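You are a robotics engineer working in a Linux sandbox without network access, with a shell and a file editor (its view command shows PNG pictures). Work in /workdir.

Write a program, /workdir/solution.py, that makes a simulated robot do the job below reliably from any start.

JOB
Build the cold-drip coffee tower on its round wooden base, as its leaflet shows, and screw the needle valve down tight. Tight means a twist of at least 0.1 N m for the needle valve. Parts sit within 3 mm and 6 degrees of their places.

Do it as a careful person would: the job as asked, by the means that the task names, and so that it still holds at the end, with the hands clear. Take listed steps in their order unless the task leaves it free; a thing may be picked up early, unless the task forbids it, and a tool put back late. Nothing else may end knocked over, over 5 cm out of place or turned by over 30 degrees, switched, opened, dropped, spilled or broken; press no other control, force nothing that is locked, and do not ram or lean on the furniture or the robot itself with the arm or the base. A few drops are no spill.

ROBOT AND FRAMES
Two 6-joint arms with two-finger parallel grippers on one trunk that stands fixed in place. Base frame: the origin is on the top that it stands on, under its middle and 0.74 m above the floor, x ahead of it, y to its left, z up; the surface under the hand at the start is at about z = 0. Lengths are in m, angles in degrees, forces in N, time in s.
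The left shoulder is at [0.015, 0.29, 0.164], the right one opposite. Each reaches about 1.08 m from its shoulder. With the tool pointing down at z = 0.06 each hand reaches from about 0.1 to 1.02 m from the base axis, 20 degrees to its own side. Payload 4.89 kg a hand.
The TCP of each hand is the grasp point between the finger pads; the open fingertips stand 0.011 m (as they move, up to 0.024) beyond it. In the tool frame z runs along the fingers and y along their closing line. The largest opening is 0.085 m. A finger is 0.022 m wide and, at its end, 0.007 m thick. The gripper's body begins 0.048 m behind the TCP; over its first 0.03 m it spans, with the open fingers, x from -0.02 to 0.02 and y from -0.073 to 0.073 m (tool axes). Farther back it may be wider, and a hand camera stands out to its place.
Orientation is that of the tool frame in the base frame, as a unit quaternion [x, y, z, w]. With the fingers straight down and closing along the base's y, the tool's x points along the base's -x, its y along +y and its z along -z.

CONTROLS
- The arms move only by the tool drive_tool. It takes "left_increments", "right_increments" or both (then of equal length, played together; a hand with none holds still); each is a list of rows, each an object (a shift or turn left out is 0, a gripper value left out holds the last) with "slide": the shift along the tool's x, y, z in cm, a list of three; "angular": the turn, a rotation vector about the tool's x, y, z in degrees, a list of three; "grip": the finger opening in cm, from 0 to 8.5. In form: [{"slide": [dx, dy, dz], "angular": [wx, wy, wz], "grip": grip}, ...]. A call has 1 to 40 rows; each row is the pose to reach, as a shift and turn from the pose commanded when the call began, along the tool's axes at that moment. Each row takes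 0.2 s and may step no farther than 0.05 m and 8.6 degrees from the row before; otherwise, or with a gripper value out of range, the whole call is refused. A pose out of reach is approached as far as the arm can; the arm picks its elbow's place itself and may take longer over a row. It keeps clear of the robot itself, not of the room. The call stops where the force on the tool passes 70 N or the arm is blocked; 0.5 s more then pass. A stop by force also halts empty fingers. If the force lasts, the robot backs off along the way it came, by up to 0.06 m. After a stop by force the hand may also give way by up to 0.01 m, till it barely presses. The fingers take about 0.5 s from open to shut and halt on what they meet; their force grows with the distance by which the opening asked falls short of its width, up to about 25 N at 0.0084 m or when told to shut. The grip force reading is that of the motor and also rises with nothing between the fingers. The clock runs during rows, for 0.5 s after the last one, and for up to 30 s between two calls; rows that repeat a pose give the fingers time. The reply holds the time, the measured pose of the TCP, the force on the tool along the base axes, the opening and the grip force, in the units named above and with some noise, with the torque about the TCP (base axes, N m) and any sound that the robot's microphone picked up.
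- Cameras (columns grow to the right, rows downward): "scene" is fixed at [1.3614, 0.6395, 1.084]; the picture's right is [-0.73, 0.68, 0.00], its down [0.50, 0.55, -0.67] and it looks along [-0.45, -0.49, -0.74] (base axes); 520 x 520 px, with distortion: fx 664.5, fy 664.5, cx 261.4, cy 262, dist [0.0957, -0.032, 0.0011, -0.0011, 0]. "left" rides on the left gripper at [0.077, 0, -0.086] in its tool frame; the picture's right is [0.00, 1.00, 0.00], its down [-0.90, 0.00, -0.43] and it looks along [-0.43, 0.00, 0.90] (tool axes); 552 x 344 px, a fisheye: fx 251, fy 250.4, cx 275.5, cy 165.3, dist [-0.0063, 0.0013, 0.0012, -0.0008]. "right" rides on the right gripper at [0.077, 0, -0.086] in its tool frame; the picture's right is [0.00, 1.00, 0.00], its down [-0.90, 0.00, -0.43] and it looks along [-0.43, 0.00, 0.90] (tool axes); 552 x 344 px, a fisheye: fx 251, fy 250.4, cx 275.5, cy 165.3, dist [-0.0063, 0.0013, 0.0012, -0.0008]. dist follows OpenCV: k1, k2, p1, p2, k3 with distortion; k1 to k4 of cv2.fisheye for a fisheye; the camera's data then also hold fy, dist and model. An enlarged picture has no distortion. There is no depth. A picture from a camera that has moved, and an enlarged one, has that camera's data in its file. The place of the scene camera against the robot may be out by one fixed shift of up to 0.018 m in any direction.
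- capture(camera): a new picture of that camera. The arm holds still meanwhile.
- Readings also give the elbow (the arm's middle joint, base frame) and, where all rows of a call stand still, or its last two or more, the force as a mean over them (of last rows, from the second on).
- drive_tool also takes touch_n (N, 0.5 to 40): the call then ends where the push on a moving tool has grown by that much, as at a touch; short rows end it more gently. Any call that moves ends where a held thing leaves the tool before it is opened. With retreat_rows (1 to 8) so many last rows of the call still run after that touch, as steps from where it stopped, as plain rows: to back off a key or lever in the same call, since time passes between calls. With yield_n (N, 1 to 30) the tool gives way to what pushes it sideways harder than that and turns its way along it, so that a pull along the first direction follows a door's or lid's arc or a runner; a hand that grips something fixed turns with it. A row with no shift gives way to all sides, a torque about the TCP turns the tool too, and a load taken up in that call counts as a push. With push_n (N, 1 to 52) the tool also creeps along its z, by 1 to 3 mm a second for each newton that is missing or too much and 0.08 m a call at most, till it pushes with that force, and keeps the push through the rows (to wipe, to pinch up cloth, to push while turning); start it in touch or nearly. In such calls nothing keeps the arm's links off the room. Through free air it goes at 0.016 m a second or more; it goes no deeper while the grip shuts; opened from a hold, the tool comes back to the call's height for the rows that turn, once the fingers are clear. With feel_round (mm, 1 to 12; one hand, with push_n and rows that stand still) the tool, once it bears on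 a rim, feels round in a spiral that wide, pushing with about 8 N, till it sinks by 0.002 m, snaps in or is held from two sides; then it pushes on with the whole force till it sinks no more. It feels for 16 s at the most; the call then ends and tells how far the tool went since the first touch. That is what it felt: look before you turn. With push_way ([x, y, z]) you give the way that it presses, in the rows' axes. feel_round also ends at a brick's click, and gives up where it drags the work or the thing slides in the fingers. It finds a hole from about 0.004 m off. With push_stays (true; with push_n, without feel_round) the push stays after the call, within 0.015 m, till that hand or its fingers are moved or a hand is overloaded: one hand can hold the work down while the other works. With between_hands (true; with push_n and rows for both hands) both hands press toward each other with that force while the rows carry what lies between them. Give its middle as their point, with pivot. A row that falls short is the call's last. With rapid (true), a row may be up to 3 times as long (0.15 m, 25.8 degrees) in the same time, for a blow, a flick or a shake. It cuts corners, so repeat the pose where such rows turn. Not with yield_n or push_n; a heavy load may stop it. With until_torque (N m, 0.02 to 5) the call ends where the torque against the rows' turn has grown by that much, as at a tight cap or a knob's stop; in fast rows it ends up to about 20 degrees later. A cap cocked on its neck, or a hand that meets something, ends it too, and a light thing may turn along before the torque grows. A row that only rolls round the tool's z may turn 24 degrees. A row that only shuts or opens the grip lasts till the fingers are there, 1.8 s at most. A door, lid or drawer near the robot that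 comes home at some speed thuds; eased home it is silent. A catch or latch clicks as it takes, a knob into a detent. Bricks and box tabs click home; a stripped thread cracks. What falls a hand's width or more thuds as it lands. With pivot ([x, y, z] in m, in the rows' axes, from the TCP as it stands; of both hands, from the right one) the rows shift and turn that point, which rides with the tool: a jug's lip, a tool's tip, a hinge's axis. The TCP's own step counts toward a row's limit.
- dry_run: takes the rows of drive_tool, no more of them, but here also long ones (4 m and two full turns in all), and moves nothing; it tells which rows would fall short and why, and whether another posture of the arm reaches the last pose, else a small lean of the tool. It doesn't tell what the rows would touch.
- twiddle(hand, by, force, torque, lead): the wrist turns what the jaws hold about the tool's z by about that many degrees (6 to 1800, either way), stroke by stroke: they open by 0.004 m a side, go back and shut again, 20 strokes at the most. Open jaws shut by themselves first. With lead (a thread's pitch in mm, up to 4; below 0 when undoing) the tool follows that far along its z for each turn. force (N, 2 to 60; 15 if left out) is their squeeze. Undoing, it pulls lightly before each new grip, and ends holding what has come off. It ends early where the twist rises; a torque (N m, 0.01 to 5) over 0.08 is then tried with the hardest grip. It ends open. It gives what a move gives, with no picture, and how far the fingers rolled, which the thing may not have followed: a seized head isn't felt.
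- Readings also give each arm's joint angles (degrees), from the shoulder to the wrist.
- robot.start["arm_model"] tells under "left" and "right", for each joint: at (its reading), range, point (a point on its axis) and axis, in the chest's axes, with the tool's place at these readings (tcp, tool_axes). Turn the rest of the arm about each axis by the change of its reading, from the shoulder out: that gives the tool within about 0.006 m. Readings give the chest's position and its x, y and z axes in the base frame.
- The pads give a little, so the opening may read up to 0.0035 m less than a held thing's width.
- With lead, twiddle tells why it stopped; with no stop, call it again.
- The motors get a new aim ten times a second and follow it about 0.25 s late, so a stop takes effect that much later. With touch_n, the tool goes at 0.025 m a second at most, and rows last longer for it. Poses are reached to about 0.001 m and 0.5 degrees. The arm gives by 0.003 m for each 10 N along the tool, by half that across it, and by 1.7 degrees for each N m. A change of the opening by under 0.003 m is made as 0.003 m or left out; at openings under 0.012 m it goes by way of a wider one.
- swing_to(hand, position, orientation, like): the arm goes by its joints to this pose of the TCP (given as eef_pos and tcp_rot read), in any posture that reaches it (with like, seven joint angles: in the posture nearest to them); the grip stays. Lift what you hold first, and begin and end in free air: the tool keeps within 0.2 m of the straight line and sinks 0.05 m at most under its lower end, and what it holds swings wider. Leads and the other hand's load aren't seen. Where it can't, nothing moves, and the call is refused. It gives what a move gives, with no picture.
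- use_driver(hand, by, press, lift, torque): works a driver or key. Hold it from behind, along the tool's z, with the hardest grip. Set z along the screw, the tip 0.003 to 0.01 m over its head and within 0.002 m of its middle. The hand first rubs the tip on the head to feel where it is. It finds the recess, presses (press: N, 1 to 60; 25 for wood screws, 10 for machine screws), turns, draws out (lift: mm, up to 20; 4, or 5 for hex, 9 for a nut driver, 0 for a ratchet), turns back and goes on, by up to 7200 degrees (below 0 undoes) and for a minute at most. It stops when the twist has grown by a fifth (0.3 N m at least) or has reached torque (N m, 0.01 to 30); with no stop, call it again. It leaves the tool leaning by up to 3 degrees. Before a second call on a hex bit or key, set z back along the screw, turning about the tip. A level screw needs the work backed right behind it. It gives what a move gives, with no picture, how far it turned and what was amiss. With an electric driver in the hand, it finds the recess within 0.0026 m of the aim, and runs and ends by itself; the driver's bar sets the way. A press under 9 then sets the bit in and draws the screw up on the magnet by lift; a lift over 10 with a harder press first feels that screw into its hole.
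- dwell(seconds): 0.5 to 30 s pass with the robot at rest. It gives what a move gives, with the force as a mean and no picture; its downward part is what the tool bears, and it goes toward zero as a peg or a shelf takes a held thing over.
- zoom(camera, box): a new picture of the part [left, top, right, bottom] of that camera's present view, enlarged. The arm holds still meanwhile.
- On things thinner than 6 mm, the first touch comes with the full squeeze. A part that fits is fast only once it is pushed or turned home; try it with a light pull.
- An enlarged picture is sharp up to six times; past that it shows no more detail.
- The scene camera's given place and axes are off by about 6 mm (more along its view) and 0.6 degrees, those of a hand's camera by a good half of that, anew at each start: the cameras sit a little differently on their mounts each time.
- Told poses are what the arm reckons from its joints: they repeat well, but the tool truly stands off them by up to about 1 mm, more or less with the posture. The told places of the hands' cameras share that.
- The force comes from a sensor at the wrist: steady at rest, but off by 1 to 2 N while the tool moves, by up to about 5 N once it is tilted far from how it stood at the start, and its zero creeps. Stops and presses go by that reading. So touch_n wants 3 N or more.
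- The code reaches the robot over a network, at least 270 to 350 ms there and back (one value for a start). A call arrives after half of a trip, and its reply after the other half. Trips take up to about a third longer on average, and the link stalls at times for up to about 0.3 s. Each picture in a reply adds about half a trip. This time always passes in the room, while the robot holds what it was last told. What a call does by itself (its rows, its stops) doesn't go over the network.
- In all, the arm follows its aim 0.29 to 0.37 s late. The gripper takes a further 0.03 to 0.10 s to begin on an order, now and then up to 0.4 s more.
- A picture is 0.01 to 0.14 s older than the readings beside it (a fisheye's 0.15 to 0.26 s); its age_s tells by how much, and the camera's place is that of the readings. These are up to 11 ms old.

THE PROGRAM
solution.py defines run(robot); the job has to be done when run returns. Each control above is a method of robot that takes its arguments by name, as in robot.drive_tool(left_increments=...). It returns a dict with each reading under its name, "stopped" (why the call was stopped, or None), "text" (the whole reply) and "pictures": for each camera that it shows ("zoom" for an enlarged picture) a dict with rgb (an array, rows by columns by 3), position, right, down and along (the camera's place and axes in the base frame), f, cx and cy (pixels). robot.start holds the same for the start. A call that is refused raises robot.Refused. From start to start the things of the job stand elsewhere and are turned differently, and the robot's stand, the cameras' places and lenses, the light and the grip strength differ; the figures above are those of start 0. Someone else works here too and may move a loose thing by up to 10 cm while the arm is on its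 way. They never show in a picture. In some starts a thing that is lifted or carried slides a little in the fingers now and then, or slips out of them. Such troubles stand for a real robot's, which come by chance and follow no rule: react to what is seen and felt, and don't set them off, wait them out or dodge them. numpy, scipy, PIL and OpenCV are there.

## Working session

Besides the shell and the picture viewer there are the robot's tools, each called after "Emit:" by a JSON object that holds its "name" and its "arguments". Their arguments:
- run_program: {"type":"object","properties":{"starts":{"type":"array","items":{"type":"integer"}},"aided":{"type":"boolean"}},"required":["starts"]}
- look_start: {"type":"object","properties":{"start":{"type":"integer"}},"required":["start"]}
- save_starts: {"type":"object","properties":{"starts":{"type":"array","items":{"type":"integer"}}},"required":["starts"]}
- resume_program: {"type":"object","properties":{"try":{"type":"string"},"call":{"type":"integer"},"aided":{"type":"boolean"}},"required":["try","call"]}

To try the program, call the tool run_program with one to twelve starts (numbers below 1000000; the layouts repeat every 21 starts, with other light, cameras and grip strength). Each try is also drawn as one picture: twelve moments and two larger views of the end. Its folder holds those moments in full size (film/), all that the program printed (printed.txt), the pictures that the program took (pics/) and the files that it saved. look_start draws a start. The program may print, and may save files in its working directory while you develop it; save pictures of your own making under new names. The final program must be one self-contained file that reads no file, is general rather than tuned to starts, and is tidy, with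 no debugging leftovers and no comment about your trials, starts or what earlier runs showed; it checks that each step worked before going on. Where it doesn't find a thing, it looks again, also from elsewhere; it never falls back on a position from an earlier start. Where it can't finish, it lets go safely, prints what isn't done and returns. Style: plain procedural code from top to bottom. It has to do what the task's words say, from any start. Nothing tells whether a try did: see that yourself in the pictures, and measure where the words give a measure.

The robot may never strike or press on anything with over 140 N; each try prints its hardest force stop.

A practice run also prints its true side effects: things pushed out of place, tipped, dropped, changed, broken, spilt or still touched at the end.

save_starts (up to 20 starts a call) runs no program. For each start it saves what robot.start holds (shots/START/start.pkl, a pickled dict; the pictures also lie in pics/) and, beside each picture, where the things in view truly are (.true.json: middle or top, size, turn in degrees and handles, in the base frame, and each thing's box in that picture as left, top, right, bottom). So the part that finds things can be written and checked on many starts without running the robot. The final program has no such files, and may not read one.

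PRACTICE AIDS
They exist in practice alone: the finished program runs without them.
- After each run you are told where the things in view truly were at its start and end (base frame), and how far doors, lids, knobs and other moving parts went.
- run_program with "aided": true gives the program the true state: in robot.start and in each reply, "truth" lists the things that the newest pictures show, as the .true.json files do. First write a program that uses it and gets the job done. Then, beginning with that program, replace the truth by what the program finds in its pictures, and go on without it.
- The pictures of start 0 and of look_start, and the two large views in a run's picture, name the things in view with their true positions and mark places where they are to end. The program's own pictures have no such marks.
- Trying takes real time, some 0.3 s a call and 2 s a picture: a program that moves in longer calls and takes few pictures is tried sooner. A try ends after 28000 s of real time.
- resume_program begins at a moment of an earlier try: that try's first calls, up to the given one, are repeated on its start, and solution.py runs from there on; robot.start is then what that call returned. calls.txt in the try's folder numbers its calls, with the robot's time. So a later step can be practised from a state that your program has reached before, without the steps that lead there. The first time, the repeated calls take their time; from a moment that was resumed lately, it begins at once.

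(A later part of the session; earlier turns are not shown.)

```bash
cd /workdir && cat src/n_build.py src/o_run.py src/b_arm.py | head -500; cat stub.py; cat stub_inj.py; cat devrun.py | head -150
```

```text
# ---------------------------------------------------------------- the job

# What each kind of part stands on, unless that is the base, and on how many of them.
SUPPORTS = {"funnel": ("carafe", 1), "post": ("ring", 1), "ring": ("post", 3), "chamber": ("ring", 1), "filter": ("chamber", 1),
            "sieve": ("chamber", 1), "finial": ("ring", 1), "vessel": ("ring", 1), "lid": ("vessel", 1), "needle": ("lid", 1)}


def put_back(job, hand):
    """Set what a hand holds down where it came from, or else on a free spot."""
    thing = job["held"][hand]
    check_hold(job, hand)
    for seat in [thing["home"]] + resting_seats(job, thing):
        if setting_merits(job, hand, thing, seat, grasp_of(thing), spins(seat))[0].max() > 0.02:
            return set_down(job, hand, seat)
    raise Trouble(f"there is no place to put the {thing['kind']} down")


def persist(job, action, *arguments):
    """Do something; after trouble, empty the hands, find what is lost, and try again in another way."""
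    for tries_left in range(7, -1, -1):
        try:
            for hand in SIDE:
                if job["held"][hand] is not None:
                    put_back(job, hand)
            for thing in job["things"]:
                if thing.get("lost"):
                    find_again(job, thing)
            return action(job, *arguments)
        except Trouble as trouble:
            if not tries_left:
                raise
            print(f"Trying again, because {trouble}.")
            job["shunned"].append(job["goal"])


def build_step(job, number):
    """Set the part of one step of the leaflet in its seat."""
    seat = seats_of(job["built"][0])[number]
    kind, count = SUPPORTS.get(seat["kind"], ("base", 1))
    seat["on"] = [t for t in job["built"] if t["kind"] == kind][-count:] or job["built"][:1]
    parts = loose_parts(job, seat["kind"])
    for thing in parts:
        if np.linalg.norm(thing["foot"] - seat["foot"]) < 0.004 and thing["axes"][2, 2] > 0.997:
            settle(thing, seat)
            job["built"].append(thing)
            return
    after = seat_merits(job, None, seat)
    if seat["kind"] == "needle" and plan_grasp(job, parts[0], after)["merit"] < GOOD:
        rack_needle(job)
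    plan, thing = max(((plan_grasp(job, t, after), t) for t in parts), key=lambda option: option[0]["merit"])
    if plan["merit"] < GOOD:
        thing = thing if plan["merit"] > 0 else max(parts, key=lambda t: plan_grasp(job, t)["merit"])
        bring_near(job, thing, job, seat, True)
        plan = plan_grasp(job, thing, seat_merits(job, thing, seat))
    if plan["merit"] <= 0:
        thing["lost"] = loose_parts(job, "needle")[0]["lost"] = True
        raise Trouble(f"the {seat['kind']} is out of reach")
    hand = plan["hand"]
    if seat["kind"] == "ring":
        hover(job, hand, thing, pose_on({"foot": np.zeros(3), "axes": np.eye(3)}, plan["grasp"], plan["turn"]), seat, 0.01, 0.085)
        measure_seat(job, hand, seat)
    take(job, thing, plan)
    set_down(job, hand, seat)
    job["built"].append(thing)


def stage(job):
    """Before the tower stands in the way, bring near what could not be taken later."""
    for thing in sorted(loose_parts(job), key=lambda t: t["foot"][0]):
        if thing["kind"] not in ("post", "needle"):
            with contextlib.suppress(Trouble):
                persist(job, bring_near, thing, *imagine(job, step_of(job, thing)), False)
    for action in (bring_base_near, rack_needle):
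        with contextlib.suppress(Trouble):
            persist(job, action)


def build(job):
    for number in range(len(job["built"]) - 1, len(STEPS)):
        persist(job, build_step, number)
    persist(job, screw_down)


def new_job(robot):
    job = {"robot": robot, "now": dict(robot.start), "held": {hand: None for hand in SIDE}, "mount": {hand: np.zeros(6) for hand in SIDE},
           "things": [], "blocks": [], "fences": [], "leaflets": [], "built": [], "shunned": [], "goal": None}
    job["aim"] = {hand: tcp(job, hand) for hand in SIDE}
    return job


def leave(job, hand):
    """Set down what a hand still holds, at worst by lowering it till it touches, and take the hand away."""
    try:
        if job["held"][hand] is not None:
            put_back(job, hand)
    except Trouble:
        if job["held"][hand] is not None:
            top, job["held"][hand] = job["aim"][hand][0], None
            slide(job, hand, top * [1, 1, 0], step=0.004, touch_n=4)
            set_grip(job, hand, job["now"][hand + "_grip_width"] + 0.007)
            slide(job, hand, top, step=0.012)
    park(job, hand)


def run(robot):
    job = new_job(robot)
    try:
        persist(job, learn_mounts, survey(job))
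        stage(job)
        build(job)
        print("The tower is built and the needle valve is tight.")
    except Exception as trouble:
        undone = [f"setting the {kind}" for kind, _, _ in STEPS[max(len(job["built"]) - 1, 0):]] + ["tightening the needle valve"]
        print(f"Stopped because {trouble}. Not done: {', '.join(undone)}.")
    for hand in SIDE:
        try:
            leave(job, hand)
        except (Trouble, Missing) as trouble:
            print(f"The {hand} hand is not parked: {trouble}.")

# ---------------------------------------------------------------- the arms

JOINT_LIMITS = np.array([[-100, 100], [-60, 105], [14, 155], [-60, 265], [15, 165], [-172, 172]], float)
CAMERA_IN_TOOL = np.array([0.077, 0.0, -0.086])


def tool_axes(heading, lean):
    """Tool orientations with a level closing line: the camera stands opposite to the heading,
    and the fingers lean toward the heading (degrees)."""
    heading, lean = np.broadcast_arrays(heading, lean)
    angles = np.stack([heading, 180.0 - lean], -1)
    return Rotation.from_euler("ZY", angles, degrees=True).as_matrix()


def joints_for(hand, p, axes):
    """Joint angles (degrees) for TCP poses, elbow up; NaN where a pose is out of reach."""
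    p, axes = np.atleast_2d(p), np.reshape(axes, (-1, 3, 3))
    s, x, z = SIDE[hand], axes[:, :, 0], axes[:, :, 2]
    d = p - 0.242 * z - [0.06, 0.42 * s, 0.164]
    turn = np.arctan2(d[:, 1], d[:, 0]) + s * np.arcsin(np.minimum(0.134 / np.hypot(d[:, 0], d[:, 1]), 1))
    out = np.c_[np.cos(turn), np.sin(turn), 0 * turn]
    pitch = np.arctan2(-(z * out).sum(1), -z[:, 2])
    link = np.cos(pitch)[:, None] * out - np.sin(pitch)[:, None] * UP
    r, h = ((d - 0.1 * link) * out).sum(1), (d - 0.1 * link)[:, 2]
    bend = np.arccos(np.clip((r * r + h * h - 0.425**2 - 0.392**2) / (2 * 0.425 * 0.392), -1, 1))
    lift = np.arctan2(r, h) - np.arctan2(0.392 * np.sin(bend), 0.425 + 0.392 * np.cos(bend))
    swing = np.pi / 2 + np.arcsin(np.clip(s * (z * np.cross(UP, out)).sum(1), -1, 1))
    roll = -s * np.arctan2((np.cross(-link, x) * z).sum(1), (-link * x).sum(1))
    q = np.degrees(np.c_[-s * turn, lift, bend, lift + bend - pitch, swing, roll])
    q[:, 3] = (q[:, 3] + 76) % 360 - 76
    q[((q < JOINT_LIMITS[:, 0]) | (q > JOINT_LIMITS[:, 1])).any(1)] = np.nan
    return q


def arm_at(hand, q):
    """TCP places, tool axes, and the balls (middles, radii) that wrap the arm's links."""
    s, a = SIDE[hand], np.radians(np.atleast_2d(q))[:, :, None]
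    out = np.cos(a[:, 0]) * [1, 0, 0] - s * np.sin(a[:, 0]) * [0, 1, 0]
    inward = -s * np.cross(UP, out)
    foot = np.array([0.06, 0.42 * s, 0.164]) + 0.007 * inward
    elbow = foot + 0.425 * (np.sin(a[:, 1]) * out + np.cos(a[:, 1]) * UP)
    wrist = elbow + 0.392 * (np.sin(a[:, 1] + a[:, 2]) * out + np.cos(a[:, 1] + a[:, 2]) * UP)
    pitch = a[:, 1] + a[:, 2] - a[:, 3]
    link = np.cos(pitch) * out - np.sin(pitch) * UP
    z = -np.sin(a[:, 4]) * (np.sin(pitch) * out + np.cos(pitch) * UP) + np.cos(a[:, 4]) * inward
    x = -np.cos(a[:, 5]) * link + s * np.sin(a[:, 5]) * np.cross(z, link)
    second = wrist + 0.127 * inward
    third = second + 0.1 * link
    tubes = [(0.6 * elbow + 0.4 * foot + 0.131 * inward, elbow + 0.131 * inward, np.linspace(0.075, 0.088, 6)),
             (elbow + 0.1 * inward, elbow + 0.03 * inward, np.linspace(0.08, 0.065, 3)),
             (elbow, wrist, np.interp(np.linspace(0, 392, 28), [73, 102, 116, 275, 350, 392], [62, 45, 39, 39, 55, 66]) * MM),
             (wrist + 0.025 * inward, second, np.linspace(0.06, 0.046, 6)),
             (second - 0.02 * link, third, np.full(6, 0.046)),
             (third - 0.02 * z, third + 0.12 * z, np.linspace(0.048, 0.042, 8))]
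    middles = [u[:, None] + (v - u)[:, None] * np.linspace(0, 1, len(r))[:, None] for u, v, r in tubes]
    radii = np.concatenate([r for _, _, r in tubes])
    return third + 0.242 * z, np.stack([x, np.cross(z, x), z], -1), np.concatenate(middles, 1), radii


def fingertip(opening):
    """How far the fingertips stand beyond the TCP."""
    return np.sqrt(0.0575**2 - (opening / 2 - 0.0057)**2) - 0.033


def gripper_balls(opening):
    """Balls (x, y, z, radius in the tool frame) that wrap the fingers, the gripper's body and the camera."""
    y, tip = opening / 2, fingertip(opening)
    swing = np.arctan2(0.037, 0.044) - np.arcsin((y - 0.0057) / 0.0575)
    knuckle = np.array([0.0306 + 0.0317 * np.cos(swing - 0.119), -0.0835 + 0.0317 * np.sin(swing - 0.119)])
    side = [(x, y + 0.004, tip - d, 0.004) for x in (-0.007, 0, 0.007) for d in (0.004, 0.012, 0.02, 0.028, 0.036)]
    side += [(x, y + d, tip, 0) for x in (-0.011, 0.011) for d in (0, 0.007)]
    for x in (-1, 1):
        side += [(0.002 * x, y + 0.008, tip - 0.022, 0.006), (0.004 * x, y + 0.011, tip - 0.034, 0.008)]
        for t in (0, 0.5, 1):
            side.append((0.012 * x, (1 - t) * (y + 0.0075) + t * 0.0132, (1 - t) * (tip - 0.0445) - t * 0.0775, 0.008))
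        for t in (0, 0.33, 0.67, 1):
            side.append((0.004 * x, *((1 - t) * np.array([y + 0.0255, tip - 0.051]) + t * knuckle), 0.011))
    side += [(0, 0.016, -0.069, 0.021), (0, 0.035, -0.085, 0.018), (0.083, 0.009, -0.1, 0.024)]
    side = np.array(side)
    body = [(0, 0, -0.097, 0.037), (0, 0, -0.12, 0.039), (0.055, 0, -0.115, 0.02)]
    body += [(-0.05, 0, z, 0.02) for z in (-0.069, -0.085, -0.1)]
    return np.vstack([side, side * [1, -1, 1, 1], body])

import sys; sys.path.insert(0,'/workdir')
from devrun import *
def go(robot):
    job=begin(robot); low=survey(job); keep(low,'low.pkl'); note('plan','surveyed')
    persist(job,learn_mounts,low); del low; note('plan','learnt'); stage(job); note('plan','staged'); build(job); print('DONE',LOG['calls'],job['now']['time'],time.process_time())
def run(robot):
    quiet(); guarded(go,robot); tail(1)
import sys; sys.path.insert(0,'/workdir')
from devrun import *
def go(robot):
    job=begin(robot); seed=int(abs(robot.start['left_eef_pos'][0]*1e4+robot.start['pictures']['scene']['position'][0]*1e5)); R=np.random.default_rng(seed)
    kinds=list(R.choice(['vessel','chamber','filter','lid','sieve','funnel','carafe','ring'],3,replace=False,p=[.22,.14,.2,.14,.12,.08,.05,.05]))
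    chances={**{k:0.6 for k in kinds},'finial':0.3,'needle':0.45}; print(chances); inject(job,chances,4,seed)
    low=survey(job); keep(low,'low.pkl'); note('plan','surveyed')
    persist(job,learn_mounts,low); del low; note('plan','learnt'); stage(job); note('plan','staged'); build(job); print('DONE',LOG['calls'],job['now']['time'],time.process_time())
def run(robot):
    LOG["cap"]=1000; quiet(); guarded(go,robot); tail(1)
"""dev wrappers: logging, overlays, checkpoints"""
from devvis import *
import devjob, traceback, os
G=devjob.__dict__; LOG=dict(n=0,calls=0,verbose=True)
def tilt_of(ax): return np.degrees(np.array([ax[0,2],ax[1,2]]))
def fmt(v,k=1): return '['+' '.join(f'{x:.{k}f}' for x in np.ravel(v))+']'
def note(tag,*w):
    slim=lambda x:{k:v for k,v in x.items() if k in('kind','foot','axes','holes','block','agree','in_view')}
    if tag in('examine','suspects'):
        pictures,opts,t,known=w; LOG['n']+=1
        opts=[o[1] for o in opts] if tag=='suspects' else opts; opts=sorted(opts,key=lambda o:-o['agree'])
        print(f"  {LOG['n']:03d} {tag} {t['kind']} @{LOG['calls']} "+' '.join(f"{o['agree']:.2f}/{o['in_view']:.1f}{fmt(middle_of(o)*1000,0)}z{o['axes'][2,2]:.1f}" for o in opts[:3]))
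        if pictures:
            mont([overlay(p,opts[:1] if tag=='examine' else opts[:3],known) for p in pictures[-2:]],2,f"ov{LOG['n']:03d}.jpg")
            pickle.dump(dict(tag=tag,pictures=[{k:v for k,v in p.items() if k not in('slopes','maps','table')} for p in pictures],thing=slim(t),options=[slim(o) for o in opts],others=[slim(o) for o in known]),open(f"fit{LOG['n']:03d}.pkl",'wb'))
        return
    if len(w)==2 and isinstance(w[1],dict) and 'picture' in w[1]:
        t,s=w; LOG['n']+=1; job=LOG['job']
        d=Rotation.from_matrix(s['axes']@t['axes'].T).as_rotvec(degrees=True)
        print(f"  {LOG['n']:03d} {tag} {t['kind']} agree {s['agree']:.2f} view {s['in_view']:.2f} d={fmt((s['foot']-t['foot'])*1000)} rot={fmt(d)} at {fmt(s['foot']*1000)}")
        im=overlay(s['picture'],[s],[o for o in others_than(job,t)],label=False); cv2.putText(im,f"{LOG['n']} {tag} {t['kind']} {s['agree']:.2f}",(4,20),0,0.7,(255,0,0),2)
        cv2.imwrite(f"ov{LOG['n']:03d}.jpg",im[:,:,::-1])
        p={k:v for k,v in s['picture'].items() if k not in('slopes','maps')}; pass
        slim=lambda x:{k:v for k,v in x.items() if k in('kind','foot','axes','holes','block')}
        pickle.dump(dict(tag=tag,picture=p,prior=slim(t),fit=slim(s),others=[slim(o) for o in others_than(job,t)]),open(f"fit{LOG['n']:03d}.pkl",'wb'))
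    else:
        out=[]
        for x in w:
            if isinstance(x,dict): out.append(' '.join(f'{k}={v:.3g}' if isinstance(v,(float,np.floating)) else f'{k}={v}' for k,v in x.items() if not isinstance(v,(tuple,list,dict,np.ndarray))))
            elif isinstance(x,np.ndarray): out.append(fmt(x))
            elif isinstance(x,float): out.append(f'{x:.4g}')
            else: out.append(str(x))
        print(('' if tag=='plan' else '  ')+tag,*out)
        if tag=='plan': save(LOG['job'])
def save(job):
    pickle.dump({k:v for k,v in job.items() if k!='robot'},open(f"job{LOG['calls']:04d}.pkl",'wb')); print('   @call',LOG['calls'],'t',job['now'].get('time'))
def watch(job,r):
    T=r.get('truth')
    if not T: return
    old=LOG.setdefault('truth',{}); now={}
    for t in T: now.setdefault(t['name'],[]).append(np.array(t['centre']))
    held=[t['kind'] for t in job['held'].values() if t is not None]
    for name,L in now.items():
        for c in L:
            if name in old and min(np.linalg.norm(c-o) for o in old[name])>0.004 and NAMES[name] not in held:
                print(f"  TRUTH @{LOG['calls']} {NAMES[name]} now at {fmt(c*1000,0)}"); old[name].append(c)
        if name not in old: old[name]=L
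_ask=G['ask']
def ask(job,control,**a):
    r=_ask(job,control,**a); LOG['calls']+=1; LOG['job']=job
    watch(job,r)
    if LOG['calls']>LOG.get('cap',1100): raise RuntimeError('call cap')
    ex=[l for l in r['text'].split('\n') if l and not l.startswith(('left_','right_','chest','time','left joints','right joints','hardest press','stops so far'))] if control!='zoom' else []
    h='left' if 'left_increments' in a else 'right' if 'right_increments' in a else a.get('hand') or LOG.get('h') or next((k for k in SIDE if job['now'][k+'_grip_width']<0.05),'right'); LOG['h']=h
    opts={k:v for k,v in a.items() if not k.endswith('increments')}
    rows=a.get(f'{h}_increments',[])
    if control not in('zoom','capture') and (ex or opts or (len(rows)==1 and 'grip' in rows[0])):
        print(f"      {LOG['calls']} {control[:5]} {h[0]} {' '.join(opts)} z={r[h+'_eef_pos'][2]*1000:.1f} F={fmt(r[h+'_contact_force'])} M={fmt(r[h+'_moment'],2)} w={r[h+'_grip_width']*1000:.1f} g={r[h+'_gripper_force']:.0f}",' | '.join(ex).replace('; the commanded pose now lies on the row\'s line, as far along as the tool got','').replace('the force on the tool changed by as much as was asked','touch')[:300])
    return r
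G['note']=note; G['ask']=ask
def guarded(f,*a):
    try: f(*a)
    except Exception as e:
        traceback.print_exc(limit=-2,file=sys.stdout)
def quiet():
    """print goes to log.txt; only the tail is shown"""
    sys.stdout=open('log.txt','w',buffering=1)
def tail(n=3):
    sys.stdout.close(); sys.stdout=sys.__stdout__; print(''.join(l[:150].rstrip()+'\n' for l in open('log.txt').readlines()[-n:]))
def begin(robot):
    job=new_job(robot); LOG['job']=job; pickle.dump(robot.start.get('truth'),open('truth.pkl','wb')); watch(job,robot.start); return job
def keep(pictures,name):
    pickle.dump([{k:v for k,v in p.items() if k not in('slopes','maps','table')} for p in pictures],open(name,'wb'))
def resume(robot,path):
    job=pickle.load(open(path,'rb')); job['robot']=robot; LOG['calls']=int(path[-8:-4]); LOG['job']=job
    robot.start.setdefault('pictures',{})
    for h,c in pickle.load(open('/workdir/shots/0/start.pkl','rb'))['pictures'].items(): robot.start['pictures'].setdefault(h,c)
    return job

def inject(job,chances,most,seed):
    """dev only: open the grip in mid-carry now and then"""
    R=np.random.default_rng(seed); _play=G['play']; _take=G['take']; st=dict(left=most,due=None)
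    def take(job,thing,plan):
        _take(job,thing,plan); st['due']=R.uniform()**1.3 if st['left'] and R.uniform()<chances.get(thing['kind'],0) else None
    def play(job,hand,poses,grip=None,**o):
        t=job['held'][hand]
        if st['due'] is not None and t is not None and len(poses)>6 and not o and sys._getframe(1).f_code.co_name=='travel':
            k=max(int(st['due']*(len(poses)-2)),1); st['due']=None; st['left']-=1
            if k>2: _play(job,hand,poses[:k-2])
            job['held'][hand]=None; _play(job,hand,poses[max(k-2,0):k+1],grip=job['now'][hand+'_grip_width']+0.012)
            p,axes=tcp(job,hand); t['foot'],t['axes']=p+axes@t['in_hand'][0],axes@t['in_hand'][1]; t['lost']=True; job['aim'][hand]=(p,axes)
            print('INJECTED',t['kind'],fmt(t['foot']*1000,0),'@',LOG['calls'])
            raise Trouble(f"the {t['kind']} has slipped out of the fingers")
        return _play(job,hand,poses,grip,**o)
    G['take']=take; G['play']=play
```

```bash
cd /workdir && cat src/e_move.py; grep -n "stroke\|top " runs/050_start58/printed.txt | tail -40; tail -30 runs/050_start58/calls.txt | cut -c1-200
```

```text
# ---------------------------------------------------------------- moving

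def ask(job, control, **arguments):
    """Call one of the robot's controls, keep its readings, and follow what the hands hold."""
    try:
        reply = getattr(job["robot"], control)(**arguments)
    except job["robot"].Refused as refusal:
        raise Trouble(f"the robot has refused a call: {refusal}")
    job["now"].update({k: v for k, v in reply.items() if k.startswith(("left_", "right_", "time"))})
    for hand, held in job["held"].items():
        if held is not None:
            p, axes = tcp(job, hand)
            held["foot"], held["axes"] = p + axes @ held["in_hand"][0], axes @ held["in_hand"][1]
            if job["now"][hand + "_grip_width"] < 0.5 * held["pinch"] or "left the tool" in (reply["stopped"] or ""):
                held["lost"], job["held"][hand], job["aim"][hand] = True, None, (p, axes)
                raise Slip(f"the {held['kind']} has slipped out of the fingers")
    return reply


def tcp(job, hand):
    """The measured place and axes of a hand."""
    now = job["now"]
    return np.array(now[hand + "_eef_pos"]), Rotation.from_quat(now[hand + "_tcp_rot"]).as_matrix()


def angle_between(a, b):
    """The angle (degrees) between two orientations."""
    return np.degrees(np.arccos(np.clip((np.sum(a * b, (-2, -1)) - 1) / 2, -1, 1)))


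def play(job, hand, poses, grip=None, **options):
    """Drive through TCP poses, one row each; ends early where the robot stops."""
    for first in range(0, len(poses), 40):
        p0, axes0 = job["aim"][hand]
        rows = [{"slide": (100 * (p - p0) @ axes0).tolist(),
                 "angular": Rotation.from_matrix(axes0.T @ axes).as_rotvec(degrees=True).tolist()}
                for p, axes in poses[first:first + 40]]
        if grip is not None:
            rows[0]["grip"] = float(np.clip(100 * grip, 0, 8.5))
        reply = ask(job, "drive_tool", **{hand + "_increments": rows}, **options)
        job["aim"][hand] = poses[first:first + 40][-1]
        if "out of reach" in reply["text"]:
            reply["stopped"] = reply["stopped"] or "out of reach"
        if reply["stopped"] or "push_n" in options or "yield_n" in options:
            job["aim"][hand] = tcp(job, hand)
            if reply["stopped"]:
                break
    return reply


def straight(start, goal, step=0.03):
    """TCP poses along a straight line, the start left out."""
    (p0, axes0), (p1, axes1) = start, goal
    turn = Rotation.from_matrix(axes0.T @ axes1).as_rotvec()
    count = int(max(np.linalg.norm(p1 - p0) / step, np.degrees(np.linalg.norm(turn)) / 7) + 0.999) or 1
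    return [(p0 + (p1 - p0) * t, axes0 @ Rotation.from_rotvec(turn * t).as_matrix()) for t in np.arange(1, count + 1) / count]


def slide(job, hand, p, axes=None, step=0.03, rest=0, **options):
    """Move the TCP in a straight line."""
    poses = straight(job["aim"][hand], (np.array(p, float), job["aim"][hand][1] if axes is None else axes), step)
    return play(job, hand, poses + poses[-1:] * rest, **options)


def set_grip(job, hand, opening):
    return play(job, hand, [job["aim"][hand]], grip=opening)


def travel(job, hand, p, axes, grip=None):
    """Take a hand to a pose by a way that is clear of everything known."""
    goal, job["goal"] = joints_for(hand, p, axes)[0], (hand, p, axes)
    route = None if np.isnan(goal).any() else find_route(job, hand, goal, hand_balls(job, hand, grip))
    if route is None:
        raise Trouble(f"no clear way for the {hand} hand")
    q = np.vstack([between(a, b, 0.1) for a, b in zip(route, route[1:])])
    places, turns = arm_at(hand, q)[:2]
    # A part is carried slowly, so that it does not roll far if it slips.
    steps = 0.042 if job["held"][hand] is None else [0.014, 0.014, 0.025]
    length = np.r_[0, np.cumsum(np.maximum(np.linalg.norm(np.diff(places, axis=0) / steps, axis=1),
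                                           angle_between(turns[1:], turns[:-1]) / 7.4))]
    count = int(length[-1]) + 2
    pace = np.cumsum(np.r_[0.6, np.ones(count - 2), 0.4])
    picks = np.searchsorted(length, pace / pace[-1] * length[-1])[:-1]
    wait = [job["aim"][hand]] * (3 if grip is not None and abs(grip - job["now"][hand + "_grip_width"]) > 0.01 else 0)
    reply = play(job, hand, wait + [(places[k], turns[k]) for k in picks] + [(np.array(p, float), axes)] * 2, grip=grip)
    if reply["stopped"]:
        raise Trouble(f"the {hand} arm was stopped on its way")
    job["aim"][hand] = tcp(job, hand)

814 2074.2 s drive_tool
815 2080.6 s drive_tool
816 2091.6 s drive_tool
817 2091.9 s zoom
818 2095.3 s drive_tool
819 2097.8 s drive_tool
820 2102.7 s drive_tool
821 2103.1 s zoom
822 2105.3 s drive_tool
823 2107.1 s drive_tool
824 2109.3 s drive_tool
825 2111.0 s drive_tool
826 2116.0 s drive_tool
827 2117.4 s drive_tool
828 2119.8 s drive_tool
829 2126.1 s drive_tool
830 2138.1 s drive_tool
831 2138.4 s zoom
832 2141.7 s drive_tool
833 2143.7 s drive_tool
834 2148.8 s drive_tool
835 2149.1 s zoom
836 2151.1 s drive_tool
837 2152.2 s drive_tool
838 2154.4 s drive_tool
839 2156.0 s drive_tool
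840 2161.0 s drive_tool
841 2162.4 s drive_tool
842 2164.8 s drive_tool
843 2171.3 s drive_tool
```

```bash
cd /workdir && awk '/plan screw/{f=1} f' runs/050_start58/log.txt | head -90 | cut -c1-220
```

```text
plan screw worth=5.25 holder=right hand=left [100.0 95.0 90.0 85.0 80.0 75.0 70.0 65.0 60.0 55.0 50.0 45.0 40.0 35.0 30.0]
   @call 648 t 1585.6
  157 top lid agree 0.78 view 0.69 d=[1.2 -0.3 1.9] rot=[0.0 0.0 0.0] at [869.8 138.5 298.5]
      651 drive r touch_n z=297.7 F=[-0.4 -0.1 2.5] M=[-0.31 0.01 -0.02] w=73.5 g=0 
      652 drive r  z=297.8 F=[-0.7 -0.7 2.4] M=[-0.29 0.00 0.01] w=58.8 g=35 
  158 top needle agree 0.70 view 0.51 d=[1.5 4.3 -0.2] rot=[0.0 0.0 0.0] at [870.0 143.1 238.2]
      655 drive l touch_n z=343.5 F=[-0.5 2.7 2.1] M=[-0.09 0.14 -0.14] w=30.9 g=0 
      656 drive l  z=343.8 F=[0.3 4.1 2.7] M=[-0.03 0.09 -0.06] w=21.6 g=36 
      657 drive l until_torque z=343.7 F=[8.8 3.5 2.3] M=[0.11 0.25 -0.10] w=21.6 g=36 
      658 drive l  z=343.9 F=[2.8 0.5 0.5] M=[0.03 0.29 -0.24] w=31.5 g=0 
  stroke 69.74 False 0.075
      660 drive l  z=343.9 F=[0.0 2.9 1.7] M=[-0.09 0.13 -0.13] w=21.6 g=36 
      661 drive l until_torque z=343.8 F=[8.5 3.7 2.2] M=[0.09 0.28 -0.15] w=21.6 g=36 
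      662 drive l  z=343.7 F=[2.8 0.5 0.6] M=[0.06 0.28 -0.24] w=31.3 g=0 
  stroke 69.48 False 0.065
      664 drive l  z=343.9 F=[-0.3 3.6 1.5] M=[-0.01 0.09 -0.11] w=21.2 g=36 
      665 drive l until_torque z=344.3 F=[8.4 5.1 3.8] M=[0.06 0.11 -0.13] w=20.8 g=36 
      666 drive l  z=344.5 F=[2.8 0.2 0.8] M=[0.08 0.28 -0.23] w=31.3 g=0 
  stroke 69.69 False 0.055
      668 drive l  z=343.9 F=[0.5 2.7 4.0] M=[-0.07 0.11 -0.12] w=21.2 g=36 
      669 drive l until_torque z=344.0 F=[8.7 3.5 5.1] M=[0.01 0.14 -0.12] w=20.8 g=36 
      670 drive l  z=344.3 F=[2.6 0.9 0.4] M=[-0.03 0.26 -0.21] w=31.5 g=0 
  stroke 69.74 False 0.055
      672 drive l  z=343.9 F=[0.5 4.2 1.4] M=[-0.13 0.08 -0.17] w=21.2 g=36 
      673 drive l until_torque z=344.1 F=[7.7 4.9 3.9] M=[0.00 0.19 -0.09] w=20.8 g=36 
      674 drive l  z=344.4 F=[2.6 0.5 0.3] M=[0.00 0.27 -0.20] w=31.3 g=0 
  stroke 69.8 False 0.075
      676 drive l  z=343.6 F=[0.5 4.1 1.9] M=[-0.13 0.11 -0.14] w=21.2 g=36 
      677 drive l until_torque z=343.8 F=[7.3 4.7 4.1] M=[0.15 0.18 -0.12] w=20.8 g=36 
      678 drive l  z=344.0 F=[2.8 0.4 0.7] M=[0.07 0.29 -0.22] w=31.3 g=0 
  stroke 69.62 False 0.07
      680 drive l  z=343.5 F=[0.0 3.8 1.6] M=[-0.16 0.09 -0.16] w=21.2 g=36 
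      681 drive l until_torque z=344.0 F=[7.9 4.7 4.1] M=[0.03 0.21 -0.10] w=20.8 g=36 
      682 drive l  z=344.2 F=[2.5 0.7 0.4] M=[0.00 0.25 -0.21] w=31.3 g=0 
  stroke 69.63 False 0.095
      684 drive l  z=343.0 F=[0.3 4.3 1.9] M=[-0.16 0.11 -0.17] w=21.2 g=36 
      685 drive l until_torque z=343.4 F=[8.2 4.9 3.6] M=[0.09 0.22 -0.10] w=20.8 g=36 
      686 drive l  z=343.6 F=[2.7 0.3 0.4] M=[0.04 0.26 -0.22] w=31.3 g=0 
  stroke 69.45 False 0.05
      688 drive l  z=342.6 F=[-0.5 2.5 1.6] M=[-0.12 0.10 -0.11] w=21.6 g=36 
      689 drive l until_torque z=343.2 F=[8.1 3.8 5.0] M=[0.09 0.25 -0.14] w=20.8 g=36 
      690 drive l  z=343.2 F=[2.5 0.4 0.8] M=[0.07 0.26 -0.21] w=31.5 g=0 
  stroke 69.8 False 0.035
      692 drive l  z=342.7 F=[-0.1 3.0 1.9] M=[-0.15 0.18 -0.19] w=21.2 g=36 
      693 drive l until_torque z=343.3 F=[8.0 4.0 4.5] M=[0.06 0.15 -0.12] w=20.8 g=36 
      694 drive l  z=343.4 F=[3.0 0.1 0.4] M=[0.06 0.30 -0.25] w=31.5 g=0 
  stroke 69.87 False 0.06
      696 drive l  z=342.7 F=[-0.4 2.5 1.6] M=[-0.13 0.11 -0.14] w=21.2 g=36 
      697 drive l until_torque z=343.1 F=[7.4 4.2 4.1] M=[0.03 0.18 -0.11] w=20.8 g=36 
      698 drive l  z=343.1 F=[2.4 0.1 0.1] M=[0.04 0.24 -0.19] w=31.3 g=0 
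  stroke 69.87 False 0.04
      700 drive l  z=342.5 F=[-0.4 3.0 1.7] M=[-0.15 0.10 -0.15] w=21.2 g=36 
      701 drive l until_torque z=342.9 F=[7.7 3.7 4.3] M=[0.10 0.18 -0.07] w=20.8 g=36 
      702 drive l  z=343.1 F=[2.3 0.2 0.4] M=[0.04 0.23 -0.18] w=31.5 g=0 
  stroke 69.63 False 0.11
      704 drive l  z=342.7 F=[0.0 2.9 4.0] M=[-0.18 0.16 -0.13] w=21.2 g=36 
      705 drive l until_torque z=343.2 F=[7.5 3.9 5.7] M=[0.09 0.28 -0.12] w=20.8 g=36 
      706 drive l  z=343.1 F=[2.3 0.4 0.5] M=[0.04 0.24 -0.19] w=31.3 g=0 
  stroke 69.69 False 0.025
      708 drive l  z=342.3 F=[-0.5 2.4 1.5] M=[-0.11 0.10 -0.11] w=21.2 g=35 
      709 drive l until_torque z=342.4 F=[7.7 3.7 5.0] M=[0.04 0.11 -0.07] w=20.8 g=36 
      710 drive l  z=342.4 F=[2.5 0.3 0.6] M=[0.06 0.25 -0.20] w=31.5 g=0 
  stroke 69.92 False 0.07
      712 drive l  z=342.3 F=[-0.7 1.8 1.7] M=[-0.09 0.11 -0.08] w=21.2 g=36 
      713 drive l until_torque z=342.2 F=[4.6 4.7 4.1] M=[0.02 0.14 0.00] w=20.8 g=36 
      714 drive l  z=342.3 F=[1.1 1.7 1.5] M=[0.02 0.21 -0.11] w=31.5 g=0 
  stroke 29.7 False 0.125
      716 drive l  z=342.0 F=[-1.0 2.8 1.5] M=[-0.15 0.11 -0.14] w=21.2 g=36 
      717 drive l until_torque z=341.6 F=[4.2 4.4 3.6] M=[0.21 -0.04 0.06] w=21.2 g=36 
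      718 drive l  z=341.7 F=[0.9 1.3 1.8] M=[0.08 0.21 -0.08] w=31.3 g=0 
  stroke 29.55 False 0.145
      720 drive l  z=341.9 F=[0.5 2.0 1.6] M=[-0.02 0.07 -0.12] w=21.6 g=36 
      721 drive l until_torque z=341.8 F=[4.9 4.9 4.1] M=[0.05 0.16 -0.01] w=21.2 g=36 
      722 drive l  z=341.8 F=[1.1 1.3 1.3] M=[0.04 0.20 -0.09] w=31.3 g=0 
  stroke 29.63 False 0.11
      724 drive l  z=341.9 F=[0.2 3.1 2.1] M=[-0.06 0.13 -0.10] w=20.8 g=36 
      725 drive l until_torque z=342.1 F=[3.9 5.2 4.2] M=[0.05 0.16 0.01] w=20.8 g=36 
      726 drive l  z=342.2 F=[1.0 1.8 1.7] M=[0.01 0.20 -0.11] w=31.3 g=0 
  stroke 29.81 False 0.13
      728 drive l  z=342.4 F=[-0.7 2.6 2.2] M=[-0.18 0.15 -0.16] w=20.8 g=36 
  TRUTH @729 post now at [901 187 183]
  TRUTH @729 finial now at [901 186 254]
      729 drive l until_torque z=347.3 F=[-1.0 2.9 3.5] M=[0.04 0.12 -0.03] w=0.0 g=25 stopped in row 6 (left hand): the held thing left the tool; the commanded pose is now the measured one
      730 drive l  z=346.8 F=[0.1 1.9 1.7] M=[-0.01 0.16 -0.08] w=30.9 g=0 
  stroke 11.96 False 0.06
  TRUTH @732 finial now at [819 140 254]
  TRUTH @732 ring now at [874 139 240]
      732 drive l  z=340.8 F=[-2.6 1.0 3.2] M=[-0.22 0.20 -0.22] w=20.8 g=36 
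  TRUTH @733 post now at [900 90 183]
  TRUTH @733 finial now at [901 89 254]
```

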